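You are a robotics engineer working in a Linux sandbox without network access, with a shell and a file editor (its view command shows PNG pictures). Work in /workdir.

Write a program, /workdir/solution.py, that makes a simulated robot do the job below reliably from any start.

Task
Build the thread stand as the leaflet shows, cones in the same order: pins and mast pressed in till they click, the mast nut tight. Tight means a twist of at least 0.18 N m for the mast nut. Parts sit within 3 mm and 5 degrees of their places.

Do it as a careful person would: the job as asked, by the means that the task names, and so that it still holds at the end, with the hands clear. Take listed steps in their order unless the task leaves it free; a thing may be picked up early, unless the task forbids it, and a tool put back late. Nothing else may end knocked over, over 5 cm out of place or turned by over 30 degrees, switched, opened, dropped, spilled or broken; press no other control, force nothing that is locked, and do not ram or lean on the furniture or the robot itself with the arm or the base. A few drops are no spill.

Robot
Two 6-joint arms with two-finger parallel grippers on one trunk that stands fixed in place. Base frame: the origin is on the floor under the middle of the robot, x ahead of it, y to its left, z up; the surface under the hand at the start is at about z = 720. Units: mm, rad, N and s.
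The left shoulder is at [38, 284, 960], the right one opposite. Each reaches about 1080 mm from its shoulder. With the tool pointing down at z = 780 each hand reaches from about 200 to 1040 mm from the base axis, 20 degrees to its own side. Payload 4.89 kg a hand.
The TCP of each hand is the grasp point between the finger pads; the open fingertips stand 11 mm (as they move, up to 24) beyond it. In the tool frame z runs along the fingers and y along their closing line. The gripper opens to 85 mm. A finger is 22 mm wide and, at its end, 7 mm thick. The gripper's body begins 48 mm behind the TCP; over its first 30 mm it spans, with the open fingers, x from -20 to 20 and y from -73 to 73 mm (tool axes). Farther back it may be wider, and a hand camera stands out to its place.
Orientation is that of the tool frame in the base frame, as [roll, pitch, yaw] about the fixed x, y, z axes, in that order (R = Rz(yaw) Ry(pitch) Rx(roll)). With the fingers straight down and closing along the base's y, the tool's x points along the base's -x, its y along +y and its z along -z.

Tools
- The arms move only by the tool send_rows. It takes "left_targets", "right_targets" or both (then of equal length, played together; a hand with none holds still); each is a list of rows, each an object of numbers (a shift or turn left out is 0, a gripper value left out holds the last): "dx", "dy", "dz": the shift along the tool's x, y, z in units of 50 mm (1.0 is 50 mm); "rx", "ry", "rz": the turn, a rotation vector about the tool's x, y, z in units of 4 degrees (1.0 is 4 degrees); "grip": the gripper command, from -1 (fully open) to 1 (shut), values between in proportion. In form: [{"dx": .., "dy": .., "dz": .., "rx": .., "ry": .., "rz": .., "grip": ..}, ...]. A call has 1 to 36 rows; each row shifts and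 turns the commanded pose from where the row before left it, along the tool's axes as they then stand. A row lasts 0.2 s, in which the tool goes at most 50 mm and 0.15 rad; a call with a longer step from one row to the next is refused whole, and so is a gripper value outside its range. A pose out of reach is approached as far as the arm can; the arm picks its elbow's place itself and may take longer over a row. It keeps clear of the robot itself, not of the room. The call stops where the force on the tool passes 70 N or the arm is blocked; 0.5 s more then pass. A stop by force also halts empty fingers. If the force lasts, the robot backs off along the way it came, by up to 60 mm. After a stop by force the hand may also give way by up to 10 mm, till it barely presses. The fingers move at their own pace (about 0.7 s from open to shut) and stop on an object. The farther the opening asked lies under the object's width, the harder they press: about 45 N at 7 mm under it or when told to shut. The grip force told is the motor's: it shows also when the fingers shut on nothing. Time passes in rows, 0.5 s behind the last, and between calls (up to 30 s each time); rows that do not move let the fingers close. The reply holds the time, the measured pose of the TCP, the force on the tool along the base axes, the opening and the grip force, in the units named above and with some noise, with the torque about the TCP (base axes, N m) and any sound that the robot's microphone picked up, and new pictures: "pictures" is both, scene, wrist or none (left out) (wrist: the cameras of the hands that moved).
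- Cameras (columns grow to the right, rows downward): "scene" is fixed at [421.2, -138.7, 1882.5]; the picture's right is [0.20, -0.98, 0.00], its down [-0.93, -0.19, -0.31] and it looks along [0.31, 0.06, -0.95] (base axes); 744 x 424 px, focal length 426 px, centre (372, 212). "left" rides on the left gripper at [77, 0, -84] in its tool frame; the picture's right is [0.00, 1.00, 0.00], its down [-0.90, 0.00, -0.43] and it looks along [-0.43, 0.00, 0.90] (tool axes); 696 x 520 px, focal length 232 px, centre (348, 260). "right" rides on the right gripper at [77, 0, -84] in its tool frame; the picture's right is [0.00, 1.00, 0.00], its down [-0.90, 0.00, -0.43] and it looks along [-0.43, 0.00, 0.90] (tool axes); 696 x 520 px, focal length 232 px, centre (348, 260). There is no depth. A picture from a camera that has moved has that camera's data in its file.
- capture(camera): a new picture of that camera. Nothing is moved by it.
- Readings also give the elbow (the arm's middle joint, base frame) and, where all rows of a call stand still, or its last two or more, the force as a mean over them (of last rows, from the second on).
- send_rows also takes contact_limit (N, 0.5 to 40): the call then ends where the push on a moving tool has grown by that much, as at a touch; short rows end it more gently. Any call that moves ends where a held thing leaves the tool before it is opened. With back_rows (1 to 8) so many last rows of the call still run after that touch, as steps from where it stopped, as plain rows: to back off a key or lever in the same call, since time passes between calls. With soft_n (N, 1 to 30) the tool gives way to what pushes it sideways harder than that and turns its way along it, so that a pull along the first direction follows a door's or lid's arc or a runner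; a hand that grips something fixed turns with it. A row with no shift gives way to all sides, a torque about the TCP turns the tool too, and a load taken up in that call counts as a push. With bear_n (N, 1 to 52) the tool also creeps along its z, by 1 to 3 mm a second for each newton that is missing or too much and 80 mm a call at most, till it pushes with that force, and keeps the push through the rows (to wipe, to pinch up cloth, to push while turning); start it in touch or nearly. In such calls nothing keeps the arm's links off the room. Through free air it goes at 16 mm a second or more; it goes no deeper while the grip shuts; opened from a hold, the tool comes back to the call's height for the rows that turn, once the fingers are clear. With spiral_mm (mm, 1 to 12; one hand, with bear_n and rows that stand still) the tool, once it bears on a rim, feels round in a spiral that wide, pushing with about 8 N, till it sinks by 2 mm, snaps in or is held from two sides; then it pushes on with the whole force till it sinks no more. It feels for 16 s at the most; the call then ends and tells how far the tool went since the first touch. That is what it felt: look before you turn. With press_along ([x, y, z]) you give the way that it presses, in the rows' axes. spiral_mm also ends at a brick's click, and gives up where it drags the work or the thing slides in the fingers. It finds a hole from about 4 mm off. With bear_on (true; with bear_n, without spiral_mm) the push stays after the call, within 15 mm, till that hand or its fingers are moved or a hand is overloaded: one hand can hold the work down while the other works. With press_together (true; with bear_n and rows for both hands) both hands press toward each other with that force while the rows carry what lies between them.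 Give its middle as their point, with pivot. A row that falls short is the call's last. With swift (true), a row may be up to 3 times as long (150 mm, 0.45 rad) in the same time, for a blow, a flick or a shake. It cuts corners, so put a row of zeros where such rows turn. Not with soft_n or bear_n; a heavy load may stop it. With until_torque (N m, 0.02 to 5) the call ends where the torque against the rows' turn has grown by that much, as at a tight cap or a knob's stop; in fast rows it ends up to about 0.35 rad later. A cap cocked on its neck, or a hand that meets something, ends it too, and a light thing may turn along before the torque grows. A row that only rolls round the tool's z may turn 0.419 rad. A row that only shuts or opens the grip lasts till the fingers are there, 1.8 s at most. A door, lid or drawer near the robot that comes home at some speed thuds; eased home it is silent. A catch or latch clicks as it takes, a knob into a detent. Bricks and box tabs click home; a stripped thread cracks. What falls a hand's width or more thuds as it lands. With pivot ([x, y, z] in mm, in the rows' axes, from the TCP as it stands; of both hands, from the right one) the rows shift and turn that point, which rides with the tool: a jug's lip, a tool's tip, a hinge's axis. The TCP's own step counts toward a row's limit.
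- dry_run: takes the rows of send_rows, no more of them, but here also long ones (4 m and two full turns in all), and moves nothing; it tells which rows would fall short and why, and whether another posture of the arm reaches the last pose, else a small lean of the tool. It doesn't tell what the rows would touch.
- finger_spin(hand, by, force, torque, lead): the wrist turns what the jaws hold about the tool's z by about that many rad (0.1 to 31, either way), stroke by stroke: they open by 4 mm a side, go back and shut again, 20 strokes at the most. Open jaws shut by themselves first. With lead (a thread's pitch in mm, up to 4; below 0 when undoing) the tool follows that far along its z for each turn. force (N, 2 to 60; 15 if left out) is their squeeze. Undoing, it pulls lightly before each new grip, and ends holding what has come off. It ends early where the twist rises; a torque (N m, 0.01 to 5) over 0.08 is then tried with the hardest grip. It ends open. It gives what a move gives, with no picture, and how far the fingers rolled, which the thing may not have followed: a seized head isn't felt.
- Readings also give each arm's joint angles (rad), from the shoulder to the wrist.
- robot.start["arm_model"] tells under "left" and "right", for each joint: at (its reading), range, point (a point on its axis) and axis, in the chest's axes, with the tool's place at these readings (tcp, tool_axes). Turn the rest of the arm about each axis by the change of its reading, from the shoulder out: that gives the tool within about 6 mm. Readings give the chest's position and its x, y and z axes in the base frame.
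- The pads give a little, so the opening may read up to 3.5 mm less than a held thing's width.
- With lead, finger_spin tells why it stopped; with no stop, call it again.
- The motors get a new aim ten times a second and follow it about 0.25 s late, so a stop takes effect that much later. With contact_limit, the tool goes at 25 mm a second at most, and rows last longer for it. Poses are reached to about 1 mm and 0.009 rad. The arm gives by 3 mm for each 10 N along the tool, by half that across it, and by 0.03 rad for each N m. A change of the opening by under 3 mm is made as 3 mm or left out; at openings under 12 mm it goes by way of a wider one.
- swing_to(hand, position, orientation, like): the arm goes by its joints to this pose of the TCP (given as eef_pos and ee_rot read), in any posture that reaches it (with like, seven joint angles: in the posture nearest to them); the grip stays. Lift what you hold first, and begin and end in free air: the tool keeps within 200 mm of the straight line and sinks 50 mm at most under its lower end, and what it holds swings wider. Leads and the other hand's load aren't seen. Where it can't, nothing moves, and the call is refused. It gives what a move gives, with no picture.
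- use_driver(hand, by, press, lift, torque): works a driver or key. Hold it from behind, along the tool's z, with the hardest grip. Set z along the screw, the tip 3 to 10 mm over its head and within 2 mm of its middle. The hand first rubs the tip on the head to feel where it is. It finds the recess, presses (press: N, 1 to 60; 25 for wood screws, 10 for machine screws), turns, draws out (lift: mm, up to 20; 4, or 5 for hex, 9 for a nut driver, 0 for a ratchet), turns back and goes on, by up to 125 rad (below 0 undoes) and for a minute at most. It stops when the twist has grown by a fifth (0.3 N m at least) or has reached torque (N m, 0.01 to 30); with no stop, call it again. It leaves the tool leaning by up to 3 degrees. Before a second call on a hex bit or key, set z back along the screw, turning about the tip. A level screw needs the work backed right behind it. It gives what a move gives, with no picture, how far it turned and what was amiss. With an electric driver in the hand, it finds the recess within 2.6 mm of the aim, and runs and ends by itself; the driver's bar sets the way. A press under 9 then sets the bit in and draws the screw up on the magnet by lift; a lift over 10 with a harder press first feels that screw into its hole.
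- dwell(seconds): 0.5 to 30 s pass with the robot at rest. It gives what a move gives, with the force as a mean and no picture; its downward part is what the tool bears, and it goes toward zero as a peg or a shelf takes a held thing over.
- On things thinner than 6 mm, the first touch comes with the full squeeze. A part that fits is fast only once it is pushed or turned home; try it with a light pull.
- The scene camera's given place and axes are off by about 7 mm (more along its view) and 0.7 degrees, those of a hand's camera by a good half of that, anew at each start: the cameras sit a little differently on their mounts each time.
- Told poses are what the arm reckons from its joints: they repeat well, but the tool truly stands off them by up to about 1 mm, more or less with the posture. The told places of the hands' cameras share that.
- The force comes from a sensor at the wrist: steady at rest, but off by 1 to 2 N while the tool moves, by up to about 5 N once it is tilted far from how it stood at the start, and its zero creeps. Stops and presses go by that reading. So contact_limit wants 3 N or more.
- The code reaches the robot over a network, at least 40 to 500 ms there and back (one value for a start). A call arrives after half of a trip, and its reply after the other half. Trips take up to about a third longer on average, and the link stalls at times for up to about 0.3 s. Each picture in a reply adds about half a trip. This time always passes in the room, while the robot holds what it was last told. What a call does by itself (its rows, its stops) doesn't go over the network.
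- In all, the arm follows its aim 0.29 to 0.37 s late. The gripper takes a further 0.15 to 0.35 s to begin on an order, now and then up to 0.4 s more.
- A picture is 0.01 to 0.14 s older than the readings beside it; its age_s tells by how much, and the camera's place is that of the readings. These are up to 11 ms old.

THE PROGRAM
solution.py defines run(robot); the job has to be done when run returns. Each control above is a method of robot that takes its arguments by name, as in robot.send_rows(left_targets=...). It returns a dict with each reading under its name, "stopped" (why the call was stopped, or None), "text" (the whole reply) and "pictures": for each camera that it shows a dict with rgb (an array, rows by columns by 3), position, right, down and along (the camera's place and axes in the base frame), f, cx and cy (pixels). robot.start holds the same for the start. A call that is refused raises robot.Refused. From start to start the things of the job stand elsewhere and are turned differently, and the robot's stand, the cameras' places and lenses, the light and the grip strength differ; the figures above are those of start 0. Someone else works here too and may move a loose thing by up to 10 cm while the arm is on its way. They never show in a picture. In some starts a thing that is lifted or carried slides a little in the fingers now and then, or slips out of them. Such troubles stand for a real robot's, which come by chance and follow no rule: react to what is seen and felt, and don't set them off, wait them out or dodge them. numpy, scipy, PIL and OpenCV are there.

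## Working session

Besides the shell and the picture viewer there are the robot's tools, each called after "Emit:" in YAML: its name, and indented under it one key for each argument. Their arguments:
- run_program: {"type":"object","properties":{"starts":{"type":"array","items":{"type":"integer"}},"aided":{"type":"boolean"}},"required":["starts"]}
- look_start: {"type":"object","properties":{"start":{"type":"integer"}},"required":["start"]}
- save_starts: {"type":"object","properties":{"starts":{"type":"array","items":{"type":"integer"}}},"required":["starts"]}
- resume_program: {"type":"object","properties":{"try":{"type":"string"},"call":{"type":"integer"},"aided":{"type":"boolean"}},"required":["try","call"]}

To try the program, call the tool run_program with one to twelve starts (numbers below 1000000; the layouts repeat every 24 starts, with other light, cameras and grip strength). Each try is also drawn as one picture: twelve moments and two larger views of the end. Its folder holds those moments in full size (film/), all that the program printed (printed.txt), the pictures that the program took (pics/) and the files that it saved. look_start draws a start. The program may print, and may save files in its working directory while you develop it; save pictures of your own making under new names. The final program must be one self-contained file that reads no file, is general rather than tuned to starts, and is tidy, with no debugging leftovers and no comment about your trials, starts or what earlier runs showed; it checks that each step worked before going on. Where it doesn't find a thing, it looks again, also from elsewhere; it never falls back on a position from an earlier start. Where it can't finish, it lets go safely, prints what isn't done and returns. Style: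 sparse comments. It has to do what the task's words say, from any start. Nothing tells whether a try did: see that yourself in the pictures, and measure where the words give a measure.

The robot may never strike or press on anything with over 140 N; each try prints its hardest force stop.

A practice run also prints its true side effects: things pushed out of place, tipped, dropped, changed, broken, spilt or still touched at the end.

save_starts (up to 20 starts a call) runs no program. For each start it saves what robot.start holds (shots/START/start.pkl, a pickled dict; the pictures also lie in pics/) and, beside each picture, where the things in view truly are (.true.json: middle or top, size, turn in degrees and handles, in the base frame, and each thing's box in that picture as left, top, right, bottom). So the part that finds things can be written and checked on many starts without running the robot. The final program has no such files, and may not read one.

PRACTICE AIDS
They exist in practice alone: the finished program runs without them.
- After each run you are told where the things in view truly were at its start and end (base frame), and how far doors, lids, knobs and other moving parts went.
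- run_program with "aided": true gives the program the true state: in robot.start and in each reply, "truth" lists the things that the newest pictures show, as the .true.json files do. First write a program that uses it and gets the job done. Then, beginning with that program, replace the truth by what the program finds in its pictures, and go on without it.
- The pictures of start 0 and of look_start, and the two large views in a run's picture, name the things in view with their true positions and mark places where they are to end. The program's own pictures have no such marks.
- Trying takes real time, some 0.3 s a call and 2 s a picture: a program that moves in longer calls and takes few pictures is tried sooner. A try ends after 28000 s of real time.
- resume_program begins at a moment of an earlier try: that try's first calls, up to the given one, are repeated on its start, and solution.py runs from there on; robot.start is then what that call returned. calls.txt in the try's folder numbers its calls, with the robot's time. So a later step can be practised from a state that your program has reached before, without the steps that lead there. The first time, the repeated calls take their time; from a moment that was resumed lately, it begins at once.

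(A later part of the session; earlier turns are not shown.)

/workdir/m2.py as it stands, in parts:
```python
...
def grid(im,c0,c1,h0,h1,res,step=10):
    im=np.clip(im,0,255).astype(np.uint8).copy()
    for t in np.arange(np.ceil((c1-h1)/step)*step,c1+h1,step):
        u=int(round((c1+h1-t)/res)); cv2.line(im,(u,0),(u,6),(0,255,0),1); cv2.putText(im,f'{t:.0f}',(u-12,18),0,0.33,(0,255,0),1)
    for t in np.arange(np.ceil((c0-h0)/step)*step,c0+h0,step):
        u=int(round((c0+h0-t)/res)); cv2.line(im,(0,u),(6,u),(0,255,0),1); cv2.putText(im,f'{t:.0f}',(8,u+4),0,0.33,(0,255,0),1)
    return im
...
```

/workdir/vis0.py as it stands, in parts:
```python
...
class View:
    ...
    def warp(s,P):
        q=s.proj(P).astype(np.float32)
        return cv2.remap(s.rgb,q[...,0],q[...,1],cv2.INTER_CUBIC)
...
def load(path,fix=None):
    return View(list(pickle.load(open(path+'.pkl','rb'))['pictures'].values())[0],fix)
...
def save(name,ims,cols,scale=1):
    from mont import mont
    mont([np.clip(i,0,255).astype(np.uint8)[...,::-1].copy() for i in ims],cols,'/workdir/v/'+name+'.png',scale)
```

```bash
cd /workdir && ls && cat lib0.py lib1.py vis0.py
```

```text
__pycache__
fix_c.npy
fix_l.npy
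lib0.py
lib1.py
m1.py
m2.py
m3.py
m4.py
m5.py
m6.py
mont.py
pics
rect.py
runs
shots
show.py
solution.py
start0
v
vis0.py
import numpy as np, pickle, os
from scipy.spatial.transform import Rotation as Rot
def Rdown(yaw=0,pitch=0):
    return Rot.from_euler('z',yaw).as_matrix()@Rot.from_euler('y',-pitch).as_matrix()@np.diag([-1.,1,-1])
class B:
    def __init__(s,robot):
        s.r=robot; s.last=robot.start; s.n=0
    def pose(s,h):
        return np.array(s.last[h+'_eef_pos'],float),Rot.from_euler('xyz',s.last[h+'_ee_rot']).as_matrix()
    def rows(s,h,p,R=None,grip=None,step=45,n=None):
        p0,R0=s.pose(h)
        if R is None: R=R0
        rv=Rot.from_matrix(R0.T@R).as_rotvec()
        d=np.asarray(p,float)-p0
        n=n or max(1,int(np.ceil(max(np.linalg.norm(d)/step,np.linalg.norm(rv)/0.14))))
        out=[]
        for i in range(n):
            Ri=R0@Rot.from_rotvec(rv*i/n).as_matrix()
            t=Ri.T@d/n/50; r=np.degrees(rv/n)/4
            row=dict(dx=t[0],dy=t[1],dz=t[2],rx=r[0],ry=r[1],rz=r[2])
            if grip is not None: row['grip']=grip
            out.append({k:float(v) for k,v in row.items()})
        return out
    def send(s,h,rows,**kw):
        s.last=s.r.send_rows(**{h+'_targets':rows},**kw)
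        L=s.last
        print(h,len(rows),kw,'t',L['clock'],L[h+'_eef_pos'],L[h+'_ee_rot'],'F',L[h+'_ft_force'],'T',L[h+'_wrist_torque'],'w',L[h+'_grip_width'],L[h+'_gripper_force'],L['stopped'],{k:v for k,v in L.items() if k not in s.r.start and k!='truth' and 'allow' not in k and 'mean' not in k})
        return L
    def go(s,h,p,R=None,grip=None,step=45,n=None,**kw):
        return s.send(h,s.rows(h,p,R,grip,step,n),**kw)
    def shot(s,h,name):
        L=s.r.capture(camera=h)
        pickle.dump(L,open(name+'.pkl','wb'))
        return L
from lib0 import *
class C(B):
    def text(s):
        return [l for l in s.last['text'].split('\n') if l.split(':')[0] not in s.r.start and 'allow' not in l and 'mean' not in l]
    def send(s,h,rows,**kw):
        s.last=L=s.r.send_rows(**{h+'_targets':rows},**kw); s.show(h,f'{len(rows)} {kw or ""}'); return L
    def show(s,h,w=''):
        L=s.last
        print(h[0],w,'t',L['clock'],L[h+'_eef_pos'],L[h+'_ee_rot'],'F',L[h+'_ft_force'],'T',L[h+'_wrist_torque'],'w',L[h+'_grip_width'],L[h+'_gripper_force'],s.text() or '')
    def fine(s,h,p,R):
        s.go(h,p,R)
        for i in range(4):
            q,Q=s.pose(h)
            if np.linalg.norm(q-p)<0.4: break
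            s.go(h,p,R)
    def grip(s,h,w): return s.send(h,[{'grip':1-w/42.5}])
import numpy as np, cv2, pickle
from scipy.spatial.transform import Rotation as Rot
from scipy.ndimage import map_coordinates, gaussian_filter1d
from scipy.optimize import least_squares
class View:
    def __init__(s,p,fix=None):
        s.rgb=p['rgb'].astype(np.float32); s.g=s.rgb.mean(2)
        s.C0=np.array(p['position'],float); M=np.array([p['right'],p['down'],p['along']],float)
        u,_,v=np.linalg.svd(M); s.M0=u@v; s.f=p['f']; s.c=np.array([p['cx'],p['cy']])-0.5
        s.fix(np.zeros(6) if fix is None else fix)
    def fix(s,e):
        s.C=s.C0+s.M0.T@e[:3]; s.M=Rot.from_rotvec(np.array(e[3:6])/100).as_matrix()@s.M0
        s.k=e[6] if len(e)>6 else 0; s.fs=1+e[7]/100 if len(e)>7 else 1
    def proj(s,P):
        d=(np.asarray(P,float)-s.C)@s.M.T
        x=d[...,:2]/np.maximum(d[...,2:],1e-3)
        return s.c+s.f*s.fs*x*(1+s.k/100*(x**2).sum(-1,keepdims=True))
    def ray(s,q):
        q=np.asarray(q,float); x=(q-s.c)/s.f
        return np.concatenate([x,np.ones_like(x[...,:1])],-1)@s.M
    def hit(s,q,z):
        r=s.ray(q); return s.C+r*((z-s.C[2])/r[...,2:])
    def warp(s,P):
        q=s.proj(P).astype(np.float32)
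        return cv2.remap(s.rgb,q[...,0],q[...,1],cv2.INTER_CUBIC)
    def top(s,c,z,hx,hy,res):
        Y,X=np.meshgrid(c[1]+np.arange(hy,-hy,-res),c[0]+np.arange(hx,-hx,-res))
        return s.warp(np.stack([X,Y,0*X+z],-1))
def load(path,fix=None):
    return View(list(pickle.load(open(path+'.pkl','rb'))['pictures'].values())[0],fix)
def circle(c,r,n=32):
    a=np.arange(n)*2*np.pi/n; N=np.stack([np.cos(a),np.sin(a),0*a],1)
    return np.asarray(c)+r*N, np.stack([-N[:,1],N[:,0],0*a],1),N
def edges(v,P,T,N,pol,reach,img=None):
    q=v.proj(P); t=v.proj(P+0.1*T)-q; t/=np.linalg.norm(t,axis=1,keepdims=True)+1e-9
    n=np.stack([t[:,1],-t[:,0]],1); n*=np.sign(((v.proj(P+0.1*N)-q)*n).sum(1))[:,None]
    s=np.arange(-reach-1,reach+1.01,0.25)
    Q=q[:,None]+n[:,None]*s[None,:,None]
    pr=map_coordinates(v.g if img is None else img,[Q[...,1],Q[...,0]],order=1,mode='nearest')
    d=gaussian_filter1d(pr,2.0,axis=1,order=1)*4
    d=np.abs(d) if pol==0 else d*pol
    k=np.argmax(d[:,4:-4],1)+4; i=np.arange(len(k))
    a,b,c=d[i,k-1],d[i,k],d[i,k+1]
    off=s[k]+0.25*np.clip(0.5*(a-c)/np.minimum(a-2*b+c,-1e-6),-1,1)
    ok=(b>=a)&(b>=c)&(b>3)&(q[:,0]>4)&(q[:,0]<691)&(q[:,1]>4)&(q[:,1]<515)&((P-v.C)@v.M[2]>20)
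    return q+n*off[:,None],n,ok,b
def save(name,ims,cols,scale=1):
    from mont import mont
    mont([np.clip(i,0,255).astype(np.uint8)[...,::-1].copy() for i in ims],cols,'/workdir/v/'+name+'.png',scale)
```

```bash
cd /workdir && cat m1.py m2.py mont.py show.py solution.py; ls runs runs/010_start0 shots/0 shots/0/pics
```

```text
from vis0 import *
def eyes(v):
    im=v.top([681,-98],748,40,170,0.5).mean(2)
    yy,xx=np.mgrid[-24:25,-24:25]*0.5; r=np.hypot(xx,yy)
    t=((r>3.2)&(r<7)).astype(np.float32); m=(r<10).astype(np.float32)
    sc=cv2.matchTemplate(im,t,cv2.TM_CCOEFF_NORMED); out={}
    for k in range(4):
        _,mx,_,l=cv2.minMaxLoc(sc)
        if mx<0.6: break
        p=np.array([681+40-(l[1]+24)*0.5,-98+170-(l[0]+24)*0.5,748]); out[int(np.argmin(abs(p[1]+98-np.array([135,45,-45,-135]))))]=p
        cv2.circle(sc,l,60,0,-1)
    return out
for names in ([f'c{i}' for i in range(11)],[f'l{i}' for i in range(5)]):
    V=[load('runs/005_start0/'+n) for n in names]
    obs=[]
    for i,v in enumerate(V):
        for k,p in eyes(v).items():
            r=7.
            for it in range(3):
                q,n,ok,b=edges(v,*circle(p,r),-1,2)
                W=v.hit(q[ok],748)
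                s=least_squares(lambda x:np.hypot(W[:,0]-x[0],W[:,1]-x[1])-x[2],[p[0],p[1],r],loss='soft_l1',f_scale=0.2)
                p=np.array([*s.x[:2],748]);r=s.x[2]
            if ok.sum()>28 and np.std(s.fun)<0.3: obs.append((i,k,v.proj(p),r))
    print(len(obs),'r',np.round([o[3] for o in obs],1))
    for ne in (6,8):
        def res(x):
            for v in V: v.fix(x[12:])
            P=x[:12].reshape(4,3)
            return np.concatenate([V[i].proj(P[k])-q for i,k,q,r in obs])
        x0=np.r_[np.array([[681+t*0.07,-98+t,748] for t in (135,45,-45,-135)]).ravel(),np.zeros(ne)]
        s=least_squares(res,x0,loss='soft_l1',f_scale=0.3)
        print(np.round(s.x[:12].reshape(4,3),2),np.round(s.x[12:],3),np.std(s.fun))
        print(np.round(np.linalg.norm(np.diff(s.x[:12].reshape(4,3),axis=0),axis=1),2))
        if ne==6:
            np.save('fix_'+names[0][0],s.x[12:]); print(np.round(s.fun.reshape(-1,2),2).T)
from vis0 import *
fr=np.load('fix_c.npy'); fl=np.load('fix_l.npy')
L=lambda n: load('runs/005_start0/'+n, fl if n[0]=='l' else fr)
L4=lambda n: load('runs/004_start0/'+n, fl if n in('a13','a14') else fr)
def grid(im,c0,c1,h0,h1,res,step=10):
    im=np.clip(im,0,255).astype(np.uint8).copy()
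    for t in np.arange(np.ceil((c1-h1)/step)*step,c1+h1,step):
        u=int(round((c1+h1-t)/res)); cv2.line(im,(u,0),(u,6),(0,255,0),1); cv2.putText(im,f'{t:.0f}',(u-12,18),0,0.33,(0,255,0),1)
    for t in np.arange(np.ceil((c0-h0)/step)*step,c0+h0,step):
        u=int(round((c0+h0-t)/res)); cv2.line(im,(0,u),(6,u),(0,255,0),1); cv2.putText(im,f'{t:.0f}',(8,u+4),0,0.33,(0,255,0),1)
    return im
def top(v,c,z,hx,hy,res,step=10): return grid(v.top(c,z,hx,hy,res),c[0],c[1],hx,hy,res,step)
def front(v,x,cy,cz,hy,hz,res,step=10):
    Y,Z=np.meshgrid(cy+np.arange(hy,-hy,-res),cz+np.arange(hz,-hz,-res))
    return grid(v.warp(np.stack([0*Y+x,Y,Z],-1)),cz,cy,hz,hy,res,step)
def fit(V,model,x0,pol,reach=(4,3,2,1.5,1.5),img=None):
    x=np.array(x0,float)
    for r in reach:
        E=[edges(v,*model(x),pol,r,None if img is None else img(v)) for v in V]
        res=lambda y: np.concatenate([((v.proj(model(y)[0])-q)*n).sum(1)[ok] for v,(q,n,ok,b) in zip(V,E)])
        s=least_squares(res,x,loss='cauchy',f_scale=0.3*r/1.5); x=s.x
    return np.round(x,2),round(float(np.median(abs(s.fun))),2),len(s.fun)
def rect(c,hx,hy,yaw,n=8,m=0.8):
    t=np.linspace(-m,m,n); o=np.ones(n)
    P=np.r_[np.c_[hx*o,hy*t],np.c_[-hx*o,hy*t],np.c_[hx*t,hy*o],np.c_[hx*t,-hy*o]]
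    N=np.repeat([[1,0],[-1,0],[0,1],[0,-1.]],n,0)
    R=Rot.from_euler('z',yaw/100).as_matrix(); z=np.zeros((4*n,1))
    P=np.c_[P,z]@R.T+c; N=np.c_[N,z]@R.T
    return P,np.c_[-N[:,1],N[:,0],z],N
if __name__=='__main__':
    save('a',[top(L('c9'),[785,-80],736,60,190,0.27,20),top(L('c10'),[681,-98],748,30,190,0.27,20),front(L('c6'),745,-80,745,190,35,0.27,20)],1)
import sys, cv2, numpy as np
def mont(ims,cols,out,scale=1,rot=False):
    ims=[cv2.imread(i) if isinstance(i,str) else i for i in ims]
    if rot: ims=[i[::-1,::-1] for i in ims]
    H=max(i.shape[0] for i in ims);W=max(i.shape[1] for i in ims)
    rows=(len(ims)+cols-1)//cols
    M=np.zeros((rows*H,cols*W,3),np.uint8)
    for k,i in enumerate(ims):
        M[k//cols*H:k//cols*H+i.shape[0],k%cols*W:k%cols*W+i.shape[1]]=i
    if scale!=1: M=cv2.resize(M,None,fx=scale,fy=scale,interpolation=cv2.INTER_CUBIC if scale>1 else cv2.INTER_AREA)
    cv2.imwrite(out,M)
if __name__=='__main__':
    mont(sys.argv[4:],int(sys.argv[2]),sys.argv[1],float(sys.argv[3]),True)
import pickle,sys,cv2
from mont import mont
run=sys.argv[1]; x0,x1,y0,y1=map(int,sys.argv[2].split(',')); sc=float(sys.argv[3]); cols=int(sys.argv[4])
def im(n):
    L=pickle.load(open(f'runs/{run}/{n}.pkl','rb')); a=list(L['pictures'].values())[0]['rgb'][::-1,::-1,::-1][y0:y1,x0:x1]
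    a=cv2.resize(a,None,fx=sc,fy=sc,interpolation=cv2.INTER_CUBIC); cv2.putText(a,n,(3,14),0,0.5,(0,255,0),1); return a
mont([im(n) for n in sys.argv[5:]],cols,'/workdir/v/a.png')
import sys, os
sys.path.insert(0,'/workdir')
from lib1 import *
def run(robot):
    b=C(robot)
    b.go('left',[560,60,1100],Rdown(-np.pi/2,1.1)); b.go('left',[560,60,1100],Rdown(-np.pi/2,1.1))
    h='right'
    for k,(yaw,w) in enumerate([(0,85),(np.pi/2,85),(np.pi/2,50),(np.pi/2,15),(-np.pi/2,30)]):
        b.go(h,[560,-230,950],Rdown(yaw),grip=1-w/42.5); b.grip(h,w); b.shot('left',f'v{k}'); pickle.dump(b.last,open(f'pose{k}.pkl','wb'))
    b.go('left',[500,450,1050],Rdown())
    b.go(h,[796,-80,900],Rdown(np.pi/2),grip=1-45/42.5)
    b.go(h,[796,-80,772],Rdown(np.pi/2)); b.grip(h,18); b.shot(h,'b0')
    for k in range(5): b.send(h,[{'dy':0.08}])
    b.grip(h,45); b.go(h,[796,-80,900],Rdown(np.pi/2)); b.go(h,[830,-80,850],Rdown()); b.shot(h,'b1')
runs:
002_start1
004_start0
005_start0
006_start0
007_start0
008_start0
009_start0
010_start0

runs/010_start0:
b0.pkl
b1.pkl
calls.txt
film
film.png
pics
pose0.pkl
pose1.pkl
pose2.pkl
pose3.pkl
pose4.pkl
printed.txt
solution.py
v0.pkl
v1.pkl
v2.pkl
v3.pkl
v4.pkl

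shots/0:
pics
start.pkl

shots/0/pics:
000_left.json
000_left.png
000_left.true.json
000_right.json
000_right.png
000_right.true.json
000_scene.json
000_scene.png
000_scene.true.json
```

```bash
cd /workdir && python show.py 010_start0 100,600,60,520 1.3 3 v0 v1 v2 v3 v4 b0; cat runs/010_start0/printed.txt | cut -c1-260; cat m3.py m4.py m5.py m6.py | head -120
```

```text
l 14  t 3.6 [559.6, 60.0, 1099.6] [3.135, 1.103, 1.567] F [1.7, 2.1, 3.0] T [0.17, 0.05, -0.2] w 85.1 0.0 
l 1  t 4.8 [559.7, 60.1, 1099.5] [3.142, 1.095, 1.564] F [1.6, 1.6, 2.8] T [0.17, 0.05, -0.19] w 85.1 0.0 
r 4  t 6.5 [560.0, -229.2, 950.2] [-3.138, 0.0, 3.14] F [0.1, 0.3, 0.6] T [0.01, 0.0, -0.02] w 85.1 0.1 
r 1  t 7.6 [560.1, -229.6, 950.3] [-3.14, 0.0, 3.14] F [0.2, -0.3, 0.5] T [0.06, 0.01, 0.0] w 85.1 0.1 
r 12  t 11.3 [560.2, -229.6, 950.5] [3.141, 0.0, -1.566] F [0.0, -0.4, -0.1] T [0.06, 0.0, 0.02] w 85.1 0.0 
r 1  t 12.5 [560.2, -229.5, 950.5] [3.141, 0.0, -1.568] F [-0.2, -0.5, 0.2] T [0.08, -0.04, 0.02] w 85.1 0.1 
r 1  t 14.7 [560.5, -230.5, 949.6] [3.141, 0.0, -1.568] F [-0.1, 0.0, -0.1] T [0.01, -0.02, 0.01] w 50.4 0.0 
r 1  t 15.8 [560.5, -230.4, 949.6] [3.141, 0.0, -1.568] F [-0.3, -0.2, 0.1] T [0.04, -0.05, 0.01] w 50.4 0.0 
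r 1  t 18.0 [559.1, -229.7, 949.5] [-3.141, 0.0, -1.576] F [0.3, 0.6, 0.3] T [-0.09, 0.03, 0.02] w 15.1 0.0 
r 1  t 19.2 [559.1, -229.7, 949.4] [-3.141, 0.0, -1.576] F [0.2, 0.7, 0.3] T [-0.09, 0.02, 0.01] w 15.1 0.0 
r 23  t 25.1 [558.9, -229.8, 949.8] [3.138, 0.0, 1.574] F [0.2, 0.3, 0.2] T [-0.03, 0.02, 0.01] w 30.4 0.1 
r 1  t 26.2 [558.9, -229.8, 949.8] [3.138, 0.0, 1.576] F [0.2, 0.1, 0.4] T [0.0, 0.0, 0.01] w 30.4 0.0 
l 14  t 30.4 [498.7, 449.8, 1050.4] [-3.136, 0.002, -3.14] F [0.0, 0.0, -0.3] T [0.01, -0.01, 0.01] w 85.1 0.0 
r 23  t 35.9 [796.5, -80.3, 899.2] [3.138, -0.001, -1.578] F [0.4, 0.4, 0.6] T [-0.06, 0.03, 0.0] w 45.2 0.0 
r 3  t 37.5 [796.3, -80.4, 772.8] [3.14, 0.0, -1.569] F [0.4, 0.3, 0.0] T [-0.05, 0.06, 0.02] w 45.2 0.0 
r 1  t 39.9 [797.0, -80.6, 772.5] [-3.138, 0.0, -1.571] F [4.4, 1.2, 0.7] T [-0.01, 0.03, -0.03] w 25.9 45.1 
r 1  t 41.4 [795.9, -80.6, 772.4] [-3.133, 0.0, -1.573] F [12.2, 1.7, 0.2] T [0.09, -0.09, -0.09] w 25.9 45.3 
r 1  t 42.5 [791.3, -80.7, 772.6] [-3.131, 0.0, -1.571] F [11.6, -0.3, 0.5] T [0.24, -0.21, -0.14] w 25.9 44.5 
r 1  t 43.6 [787.9, -80.7, 772.5] [-3.131, 0.0, -1.573] F [11.4, 0.1, 0.0] T [0.07, -0.2, 0.0] w 25.9 44.6 
r 1  t 44.8 [783.7, -81.2, 772.5] [-3.131, 0.0, -1.573] F [12.1, -0.1, -0.2] T [0.35, -0.06, -0.04] w 25.9 44.9 
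r 1  t 45.9 [779.6, -81.1, 772.5] [-3.131, 0.0, -1.571] F [10.9, 0.2, 0.0] T [-0.06, -0.05, 0.16] w 25.9 44.7 
r 1  t 48.2 [779.3, -81.1, 772.5] [-3.133, 0.0, -1.571] F [0.2, 0.2, 0.0] T [-0.01, 0.04, 0.01] w 44.8 0.1 
r 3  t 49.8 [793.4, -79.6, 899.8] [3.136, 0.005, -1.571] F [0.3, 0.1, 0.1] T [0.0, 0.04, -0.02] w 44.8 0.0 
r 12  t 53.2 [830.5, -80.1, 850.6] [-3.138, -0.005, -3.138] F [0.2, -0.1, 0.6] T [0.02, 0.01, 0.0] w 44.8 0.1 
from m2 import *
V=[L(n) for n in 'c0 c1 c2 c7 c9'.split()]
print('base top',fit(V,lambda x:rect(x[:3],x[3],x[4],x[5]),[797.5,-80.5,736,42,176,0],-1))
for y in (55,-25,-135.5,-215.5):
    print('hole inner',fit(V,lambda x:circle(x[:3],x[3]),[797.5,y,735,5.2],1,(2,1.5,1.5)))
print('socket out',fit(V,lambda x:rect(x[:3],x[3],x[4],0),[797.5,-80.5,764,13,17,],0,(2,2,1.5,1.5)))
print('socket in',fit(V,lambda x:rect(x[:3],x[3],x[4],0),[797.5,-80.5,764,6,10,],1,(2,2,1.5,1.5)))
V=[L(n) for n in 'c0 c1 c2 c10'.split()]
print('guide',fit(V,lambda x:rect(x[:3],x[3],x[4],x[5]),[681,-99,748,11,148,-7],1))
V=[L(n) for n in 'p0 p1'.split()]+[L4('a6'),L4('a7')]
print('pad',fit(V,lambda x:circle(x[:3],x[3]),[677,-364,745,28],1,img=lambda v:v.rgb[...,0]))
print('pad hole',fit(V,lambda x:circle(x[:3],x[3]),[677,-364,745,6.5],1,(2,1.5,1.5)))
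z=lambda v,c,zz,h,res:top(v,c,zz,h,h,res)
save('a',[z(L('c9'),[797,-80],764,25,0.15),z(L('c0'),[797,-80],764,25,0.15),z(L('p1'),[677,-364],745,37,0.222),z(L('n1'),[827,-600],732,37,0.222),z(L('n0'),[827,-600],732,37,0.222),z(L('l7'),[655,275],760,37,0.222),z(L('l6'),[655,275],760,37,0.222),z(L('l5'),[821,183],836,37,0.222),
 front(L('l8'),655,275,745,37,37,0.222),front(L('l9'),821,183,780,74,74,0.444),front(L('r2'),927,-295,790,37,37,0.222),front(L('r4'),931,-430,960,37,37,0.222)],4)
from m2 import *
np.set_printoptions(suppress=True)
V=[L(n) for n in 'n0 n1 r7 r3'.split()]+[L4('a6'),L4('a5'),L4('a4')]
print('nut hole',fit(V[:3]+V[4:5],lambda x:circle(x[:3],x[3]),[841,-601,733,3],1,(3,2,1.5,1.5)))
V=[L(n) for n in 'l6 l7 l8'.split()]
print('holder hole',fit(V,lambda x:circle(x[:3],x[3]),[654,276,760,6],1,(3,2,1.5,1.5),img=lambda v:v.rgb[...,0]))
print('holder neck',fit(V,lambda x:circle(x[:3],x[3]),[654,276,760,12],0,(2,1.5,1.5)))
print('holder shoulder',fit(V,lambda x:circle(x[:3],x[3]),[654,276,744,18.5],0,(2,1.5,1.5)))
V=[L('l5'),L4('a13'),L('l9'),L('l0')]
print('cone in',fit(V,lambda x:circle(x[:3],x[3]),[821,184,836,11],1,(3,2,1.5,1.5)))
print('cone out',fit(V,lambda x:circle(x[:3],x[3]),[821,184,836,14],0,(2,1.5,1.5)))
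V=[L(n) for n in 'r0 r1 r2 r3 r4 r6 r7'.split()]+[L4('a3'),L4('a2')]
print('rack',fit(V,lambda x:rect(x[:3],x[3],x[4],x[5]),[927,-341,756,22,115,2.5],0))
for y in (-250,-295,-340,-385): print('rack hole',fit(V,lambda x:circle(x[:3],x[3]),[926,y,756,6.5],1,(2,1.5,1.5)))
save('a',[top(L('r1'),[927,-341],756,45,140,0.4),top(L4('a3'),[927,-341],756,45,140,0.4),top(L('r4'),[927,-341],756,45,140,0.4),top(L4('a6'),[927,-341],756,45,140,0.4),
 top(L4('a6'),[730,-396],726,110,140,0.4,20),top(L('l0'),[681,-98],726,110,140,0.4,20)],2)
from m2 import *
np.set_printoptions(suppress=True)
V=[L(n) for n in 'r0 r1 r2 r3 r4 r6 r7'.split()]+[L4('a3'),L4('a2')]
print('rack',fit(V,lambda x:rect(x[:3],x[3],x[4],x[5]),[927.6,-346,759.5,30,120,2.6],0,(2,1.5,1.5)))
print('rack hole',fit(V,lambda x:circle(x[:3],x[3]),[928.6,-386.4,759.5,6.6],1,(2,1.5,1.5)))
print('mast hole',fit(V,lambda x:circle(x[:3],x[3]),[930,-436.4,759.5,11.5],1,(2,1.5,1.5)))
V=[L(n) for n in 'r3 r4 r5 r6'.split()]+[L4('a5'),L4('a2')]
print('collar',fit(V,lambda x:rect(x[:3],x[3],x[4],x[5]),[930,-436.4,938,9,13,2.6],0,(2,1.5,1.5,1)))
def side(v,y,cx,cz,hx,hz,res,step=10):
    X,Z=np.meshgrid(cx+np.arange(hx,-hx,-res),cz+np.arange(hz,-hz,-res))
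    return grid(v.warp(np.stack([X,0*X+y,Z],-1)),cz,cx,hz,hx,res,step)
# leaflet plane by feature triangulation
sift=cv2.SIFT_create(); A=[L('r4'),L('r3'),L('r6'),L4('a2')]
K=[sift.detectAndCompute(cv2.resize(v.g.astype(np.uint8),None,fx=2,fy=2),None) for v in A]
pts=[]
for j in (1,2,3):
    for m,n in cv2.BFMatcher().knnMatch(K[0][1],K[j][1],k=2):
        if m.distance<0.75*n.distance:
            r0=A[0].ray(np.array(K[0][0][m.queryIdx].pt)/2-0.25);r1=A[j].ray(np.array(K[j][0][m.trainIdx].pt)/2-0.25)
            t,*_=np.linalg.lstsq(np.c_[r0,-r1],A[j].C-A[0].C,rcond=None)
            P=A[0].C+r0*t[0];Q=A[j].C+r1*t[1]
            if np.linalg.norm(P-Q)<1.5 and 960<P[0]<1250 and 730<P[2]<1100: pts.append(P)
pts=np.array(pts)
s=least_squares(lambda x:x[0]+x[1]*(pts[:,1]+340)+x[2]*(pts[:,2]-720)-pts[:,0],[990,0,0.5],loss='cauchy'); print(len(pts),s.x,np.median(abs(s.fun)))
x=s.x
Y,Z=np.meshgrid(-340+np.arange(300,-300,-0.9),880+np.arange(170,-170,-0.9))
leaf=grid(L4('a1').warp(np.stack([x[0]+x[1]*(Y+340)+x[2]*(Z-720),Y,Z],-1)),880,-340,170,300,0.9,50)
a=np.hstack([front(L('r4'),930,-436,945,25,25,0.15),front(L('r4'),925,-436,945,25,25,0.15)])
b=np.hstack([front(L('r5'),930,-436,945,25,25,0.15),top(L4('a5'),[930,-436],938,25,25,0.15)])
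c=np.hstack([front(L('r6'),930,-436,945,25,25,0.15),front(L('r7'),925,-436,845,25,25,0.15)])
save('a',[leaf,a,b,c],2)
from m2 import *
np.set_printoptions(suppress=True)
ims=[]
for n in ['008_start0/n2','008_start0/n3']+[f'009_start0/s{k}' for k in (0,1,2,3,7)]+['009_start0/e']:
    v=load('runs/'+n,fr); best=None
    for z in (978,982,986,990,998):
        r=fit([v],lambda x:circle([796.5,-80.6,x[0]],3.1),[z],1,(3,2,1.5))
        q,_,ok,b=edges(v,*circle([796.5,-80.6,r[0][0]],3.1),1,1.5)
        if best is None or np.median(b)>best[0]: best=(np.median(b),r)
    print(n,best); ims.append(cv2.resize(v.rgb[::-1,::-1][170:290,288:408],None,fx=2.8,fy=2.8,interpolation=cv2.INTER_CUBIC))
save('a',ims,4)
```

View /workdir/v/a.png

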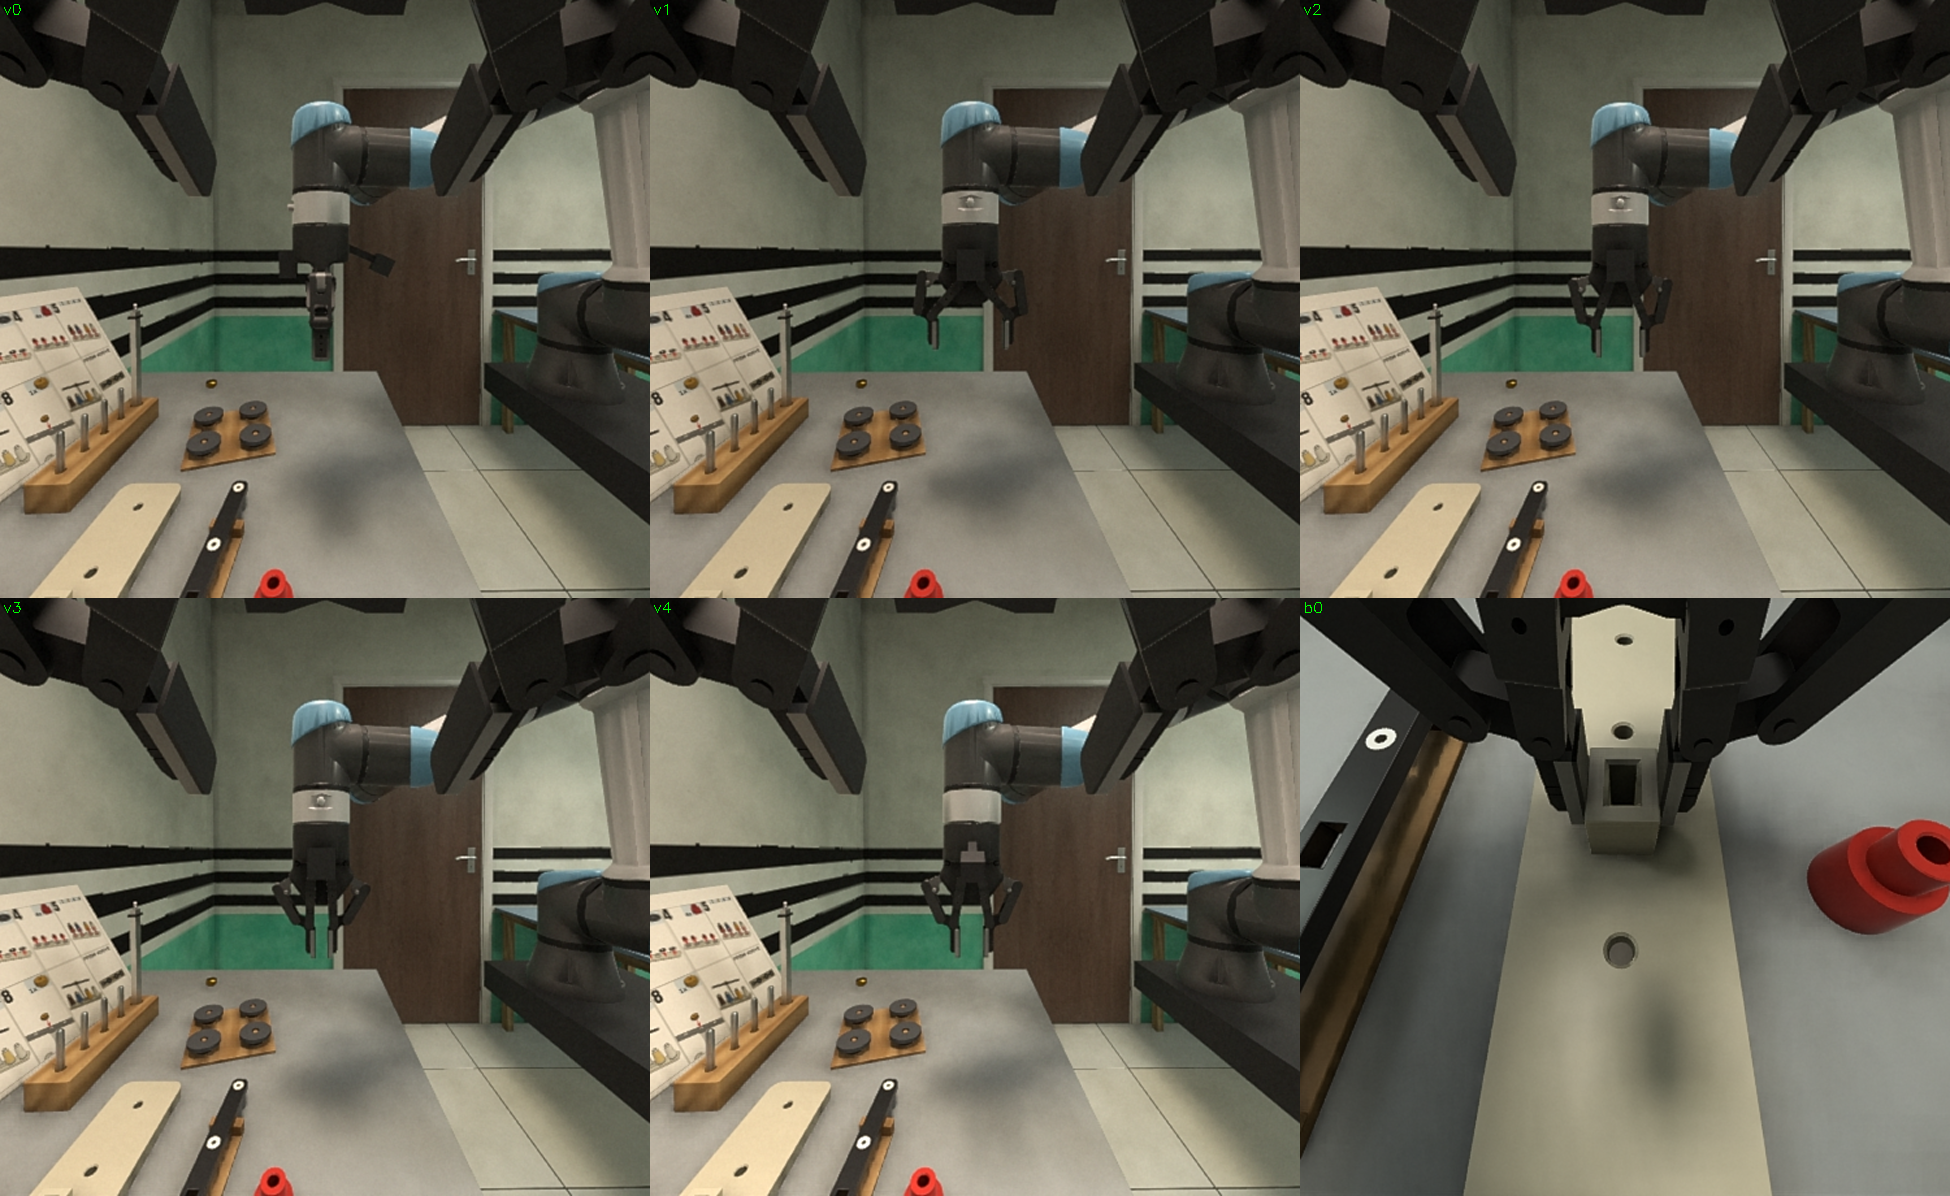

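View /workdir/start0/pics/000_scene.png

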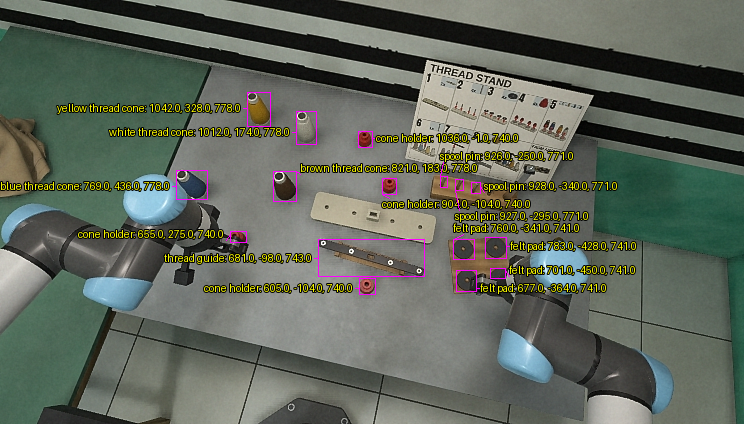

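```bash
cd /workdir && cat > m7.py <<'E'
from m2 import *
def side(v,y,cx,cz,hx,hz,res,step=20):
    X,Z=np.meshgrid(cx+np.arange(hx,-hx,-res),cz+np.arange(hz,-hz,-res))
    im=v.warp(np.stack([X,0*X+y,Z],-1)); im=255*(np.clip(im,0,255)/255)**0.55
    return grid(im,cz-950,0,hz,hx,res,step)
ims=[side(load(f'runs/010_start0/v{k}',fl),-229.7,560,1030,110,120,0.36) for k in (0,1,2,3,4)]
save('a',ims,3)
E
python m7.py
```

```text
(no output)
```

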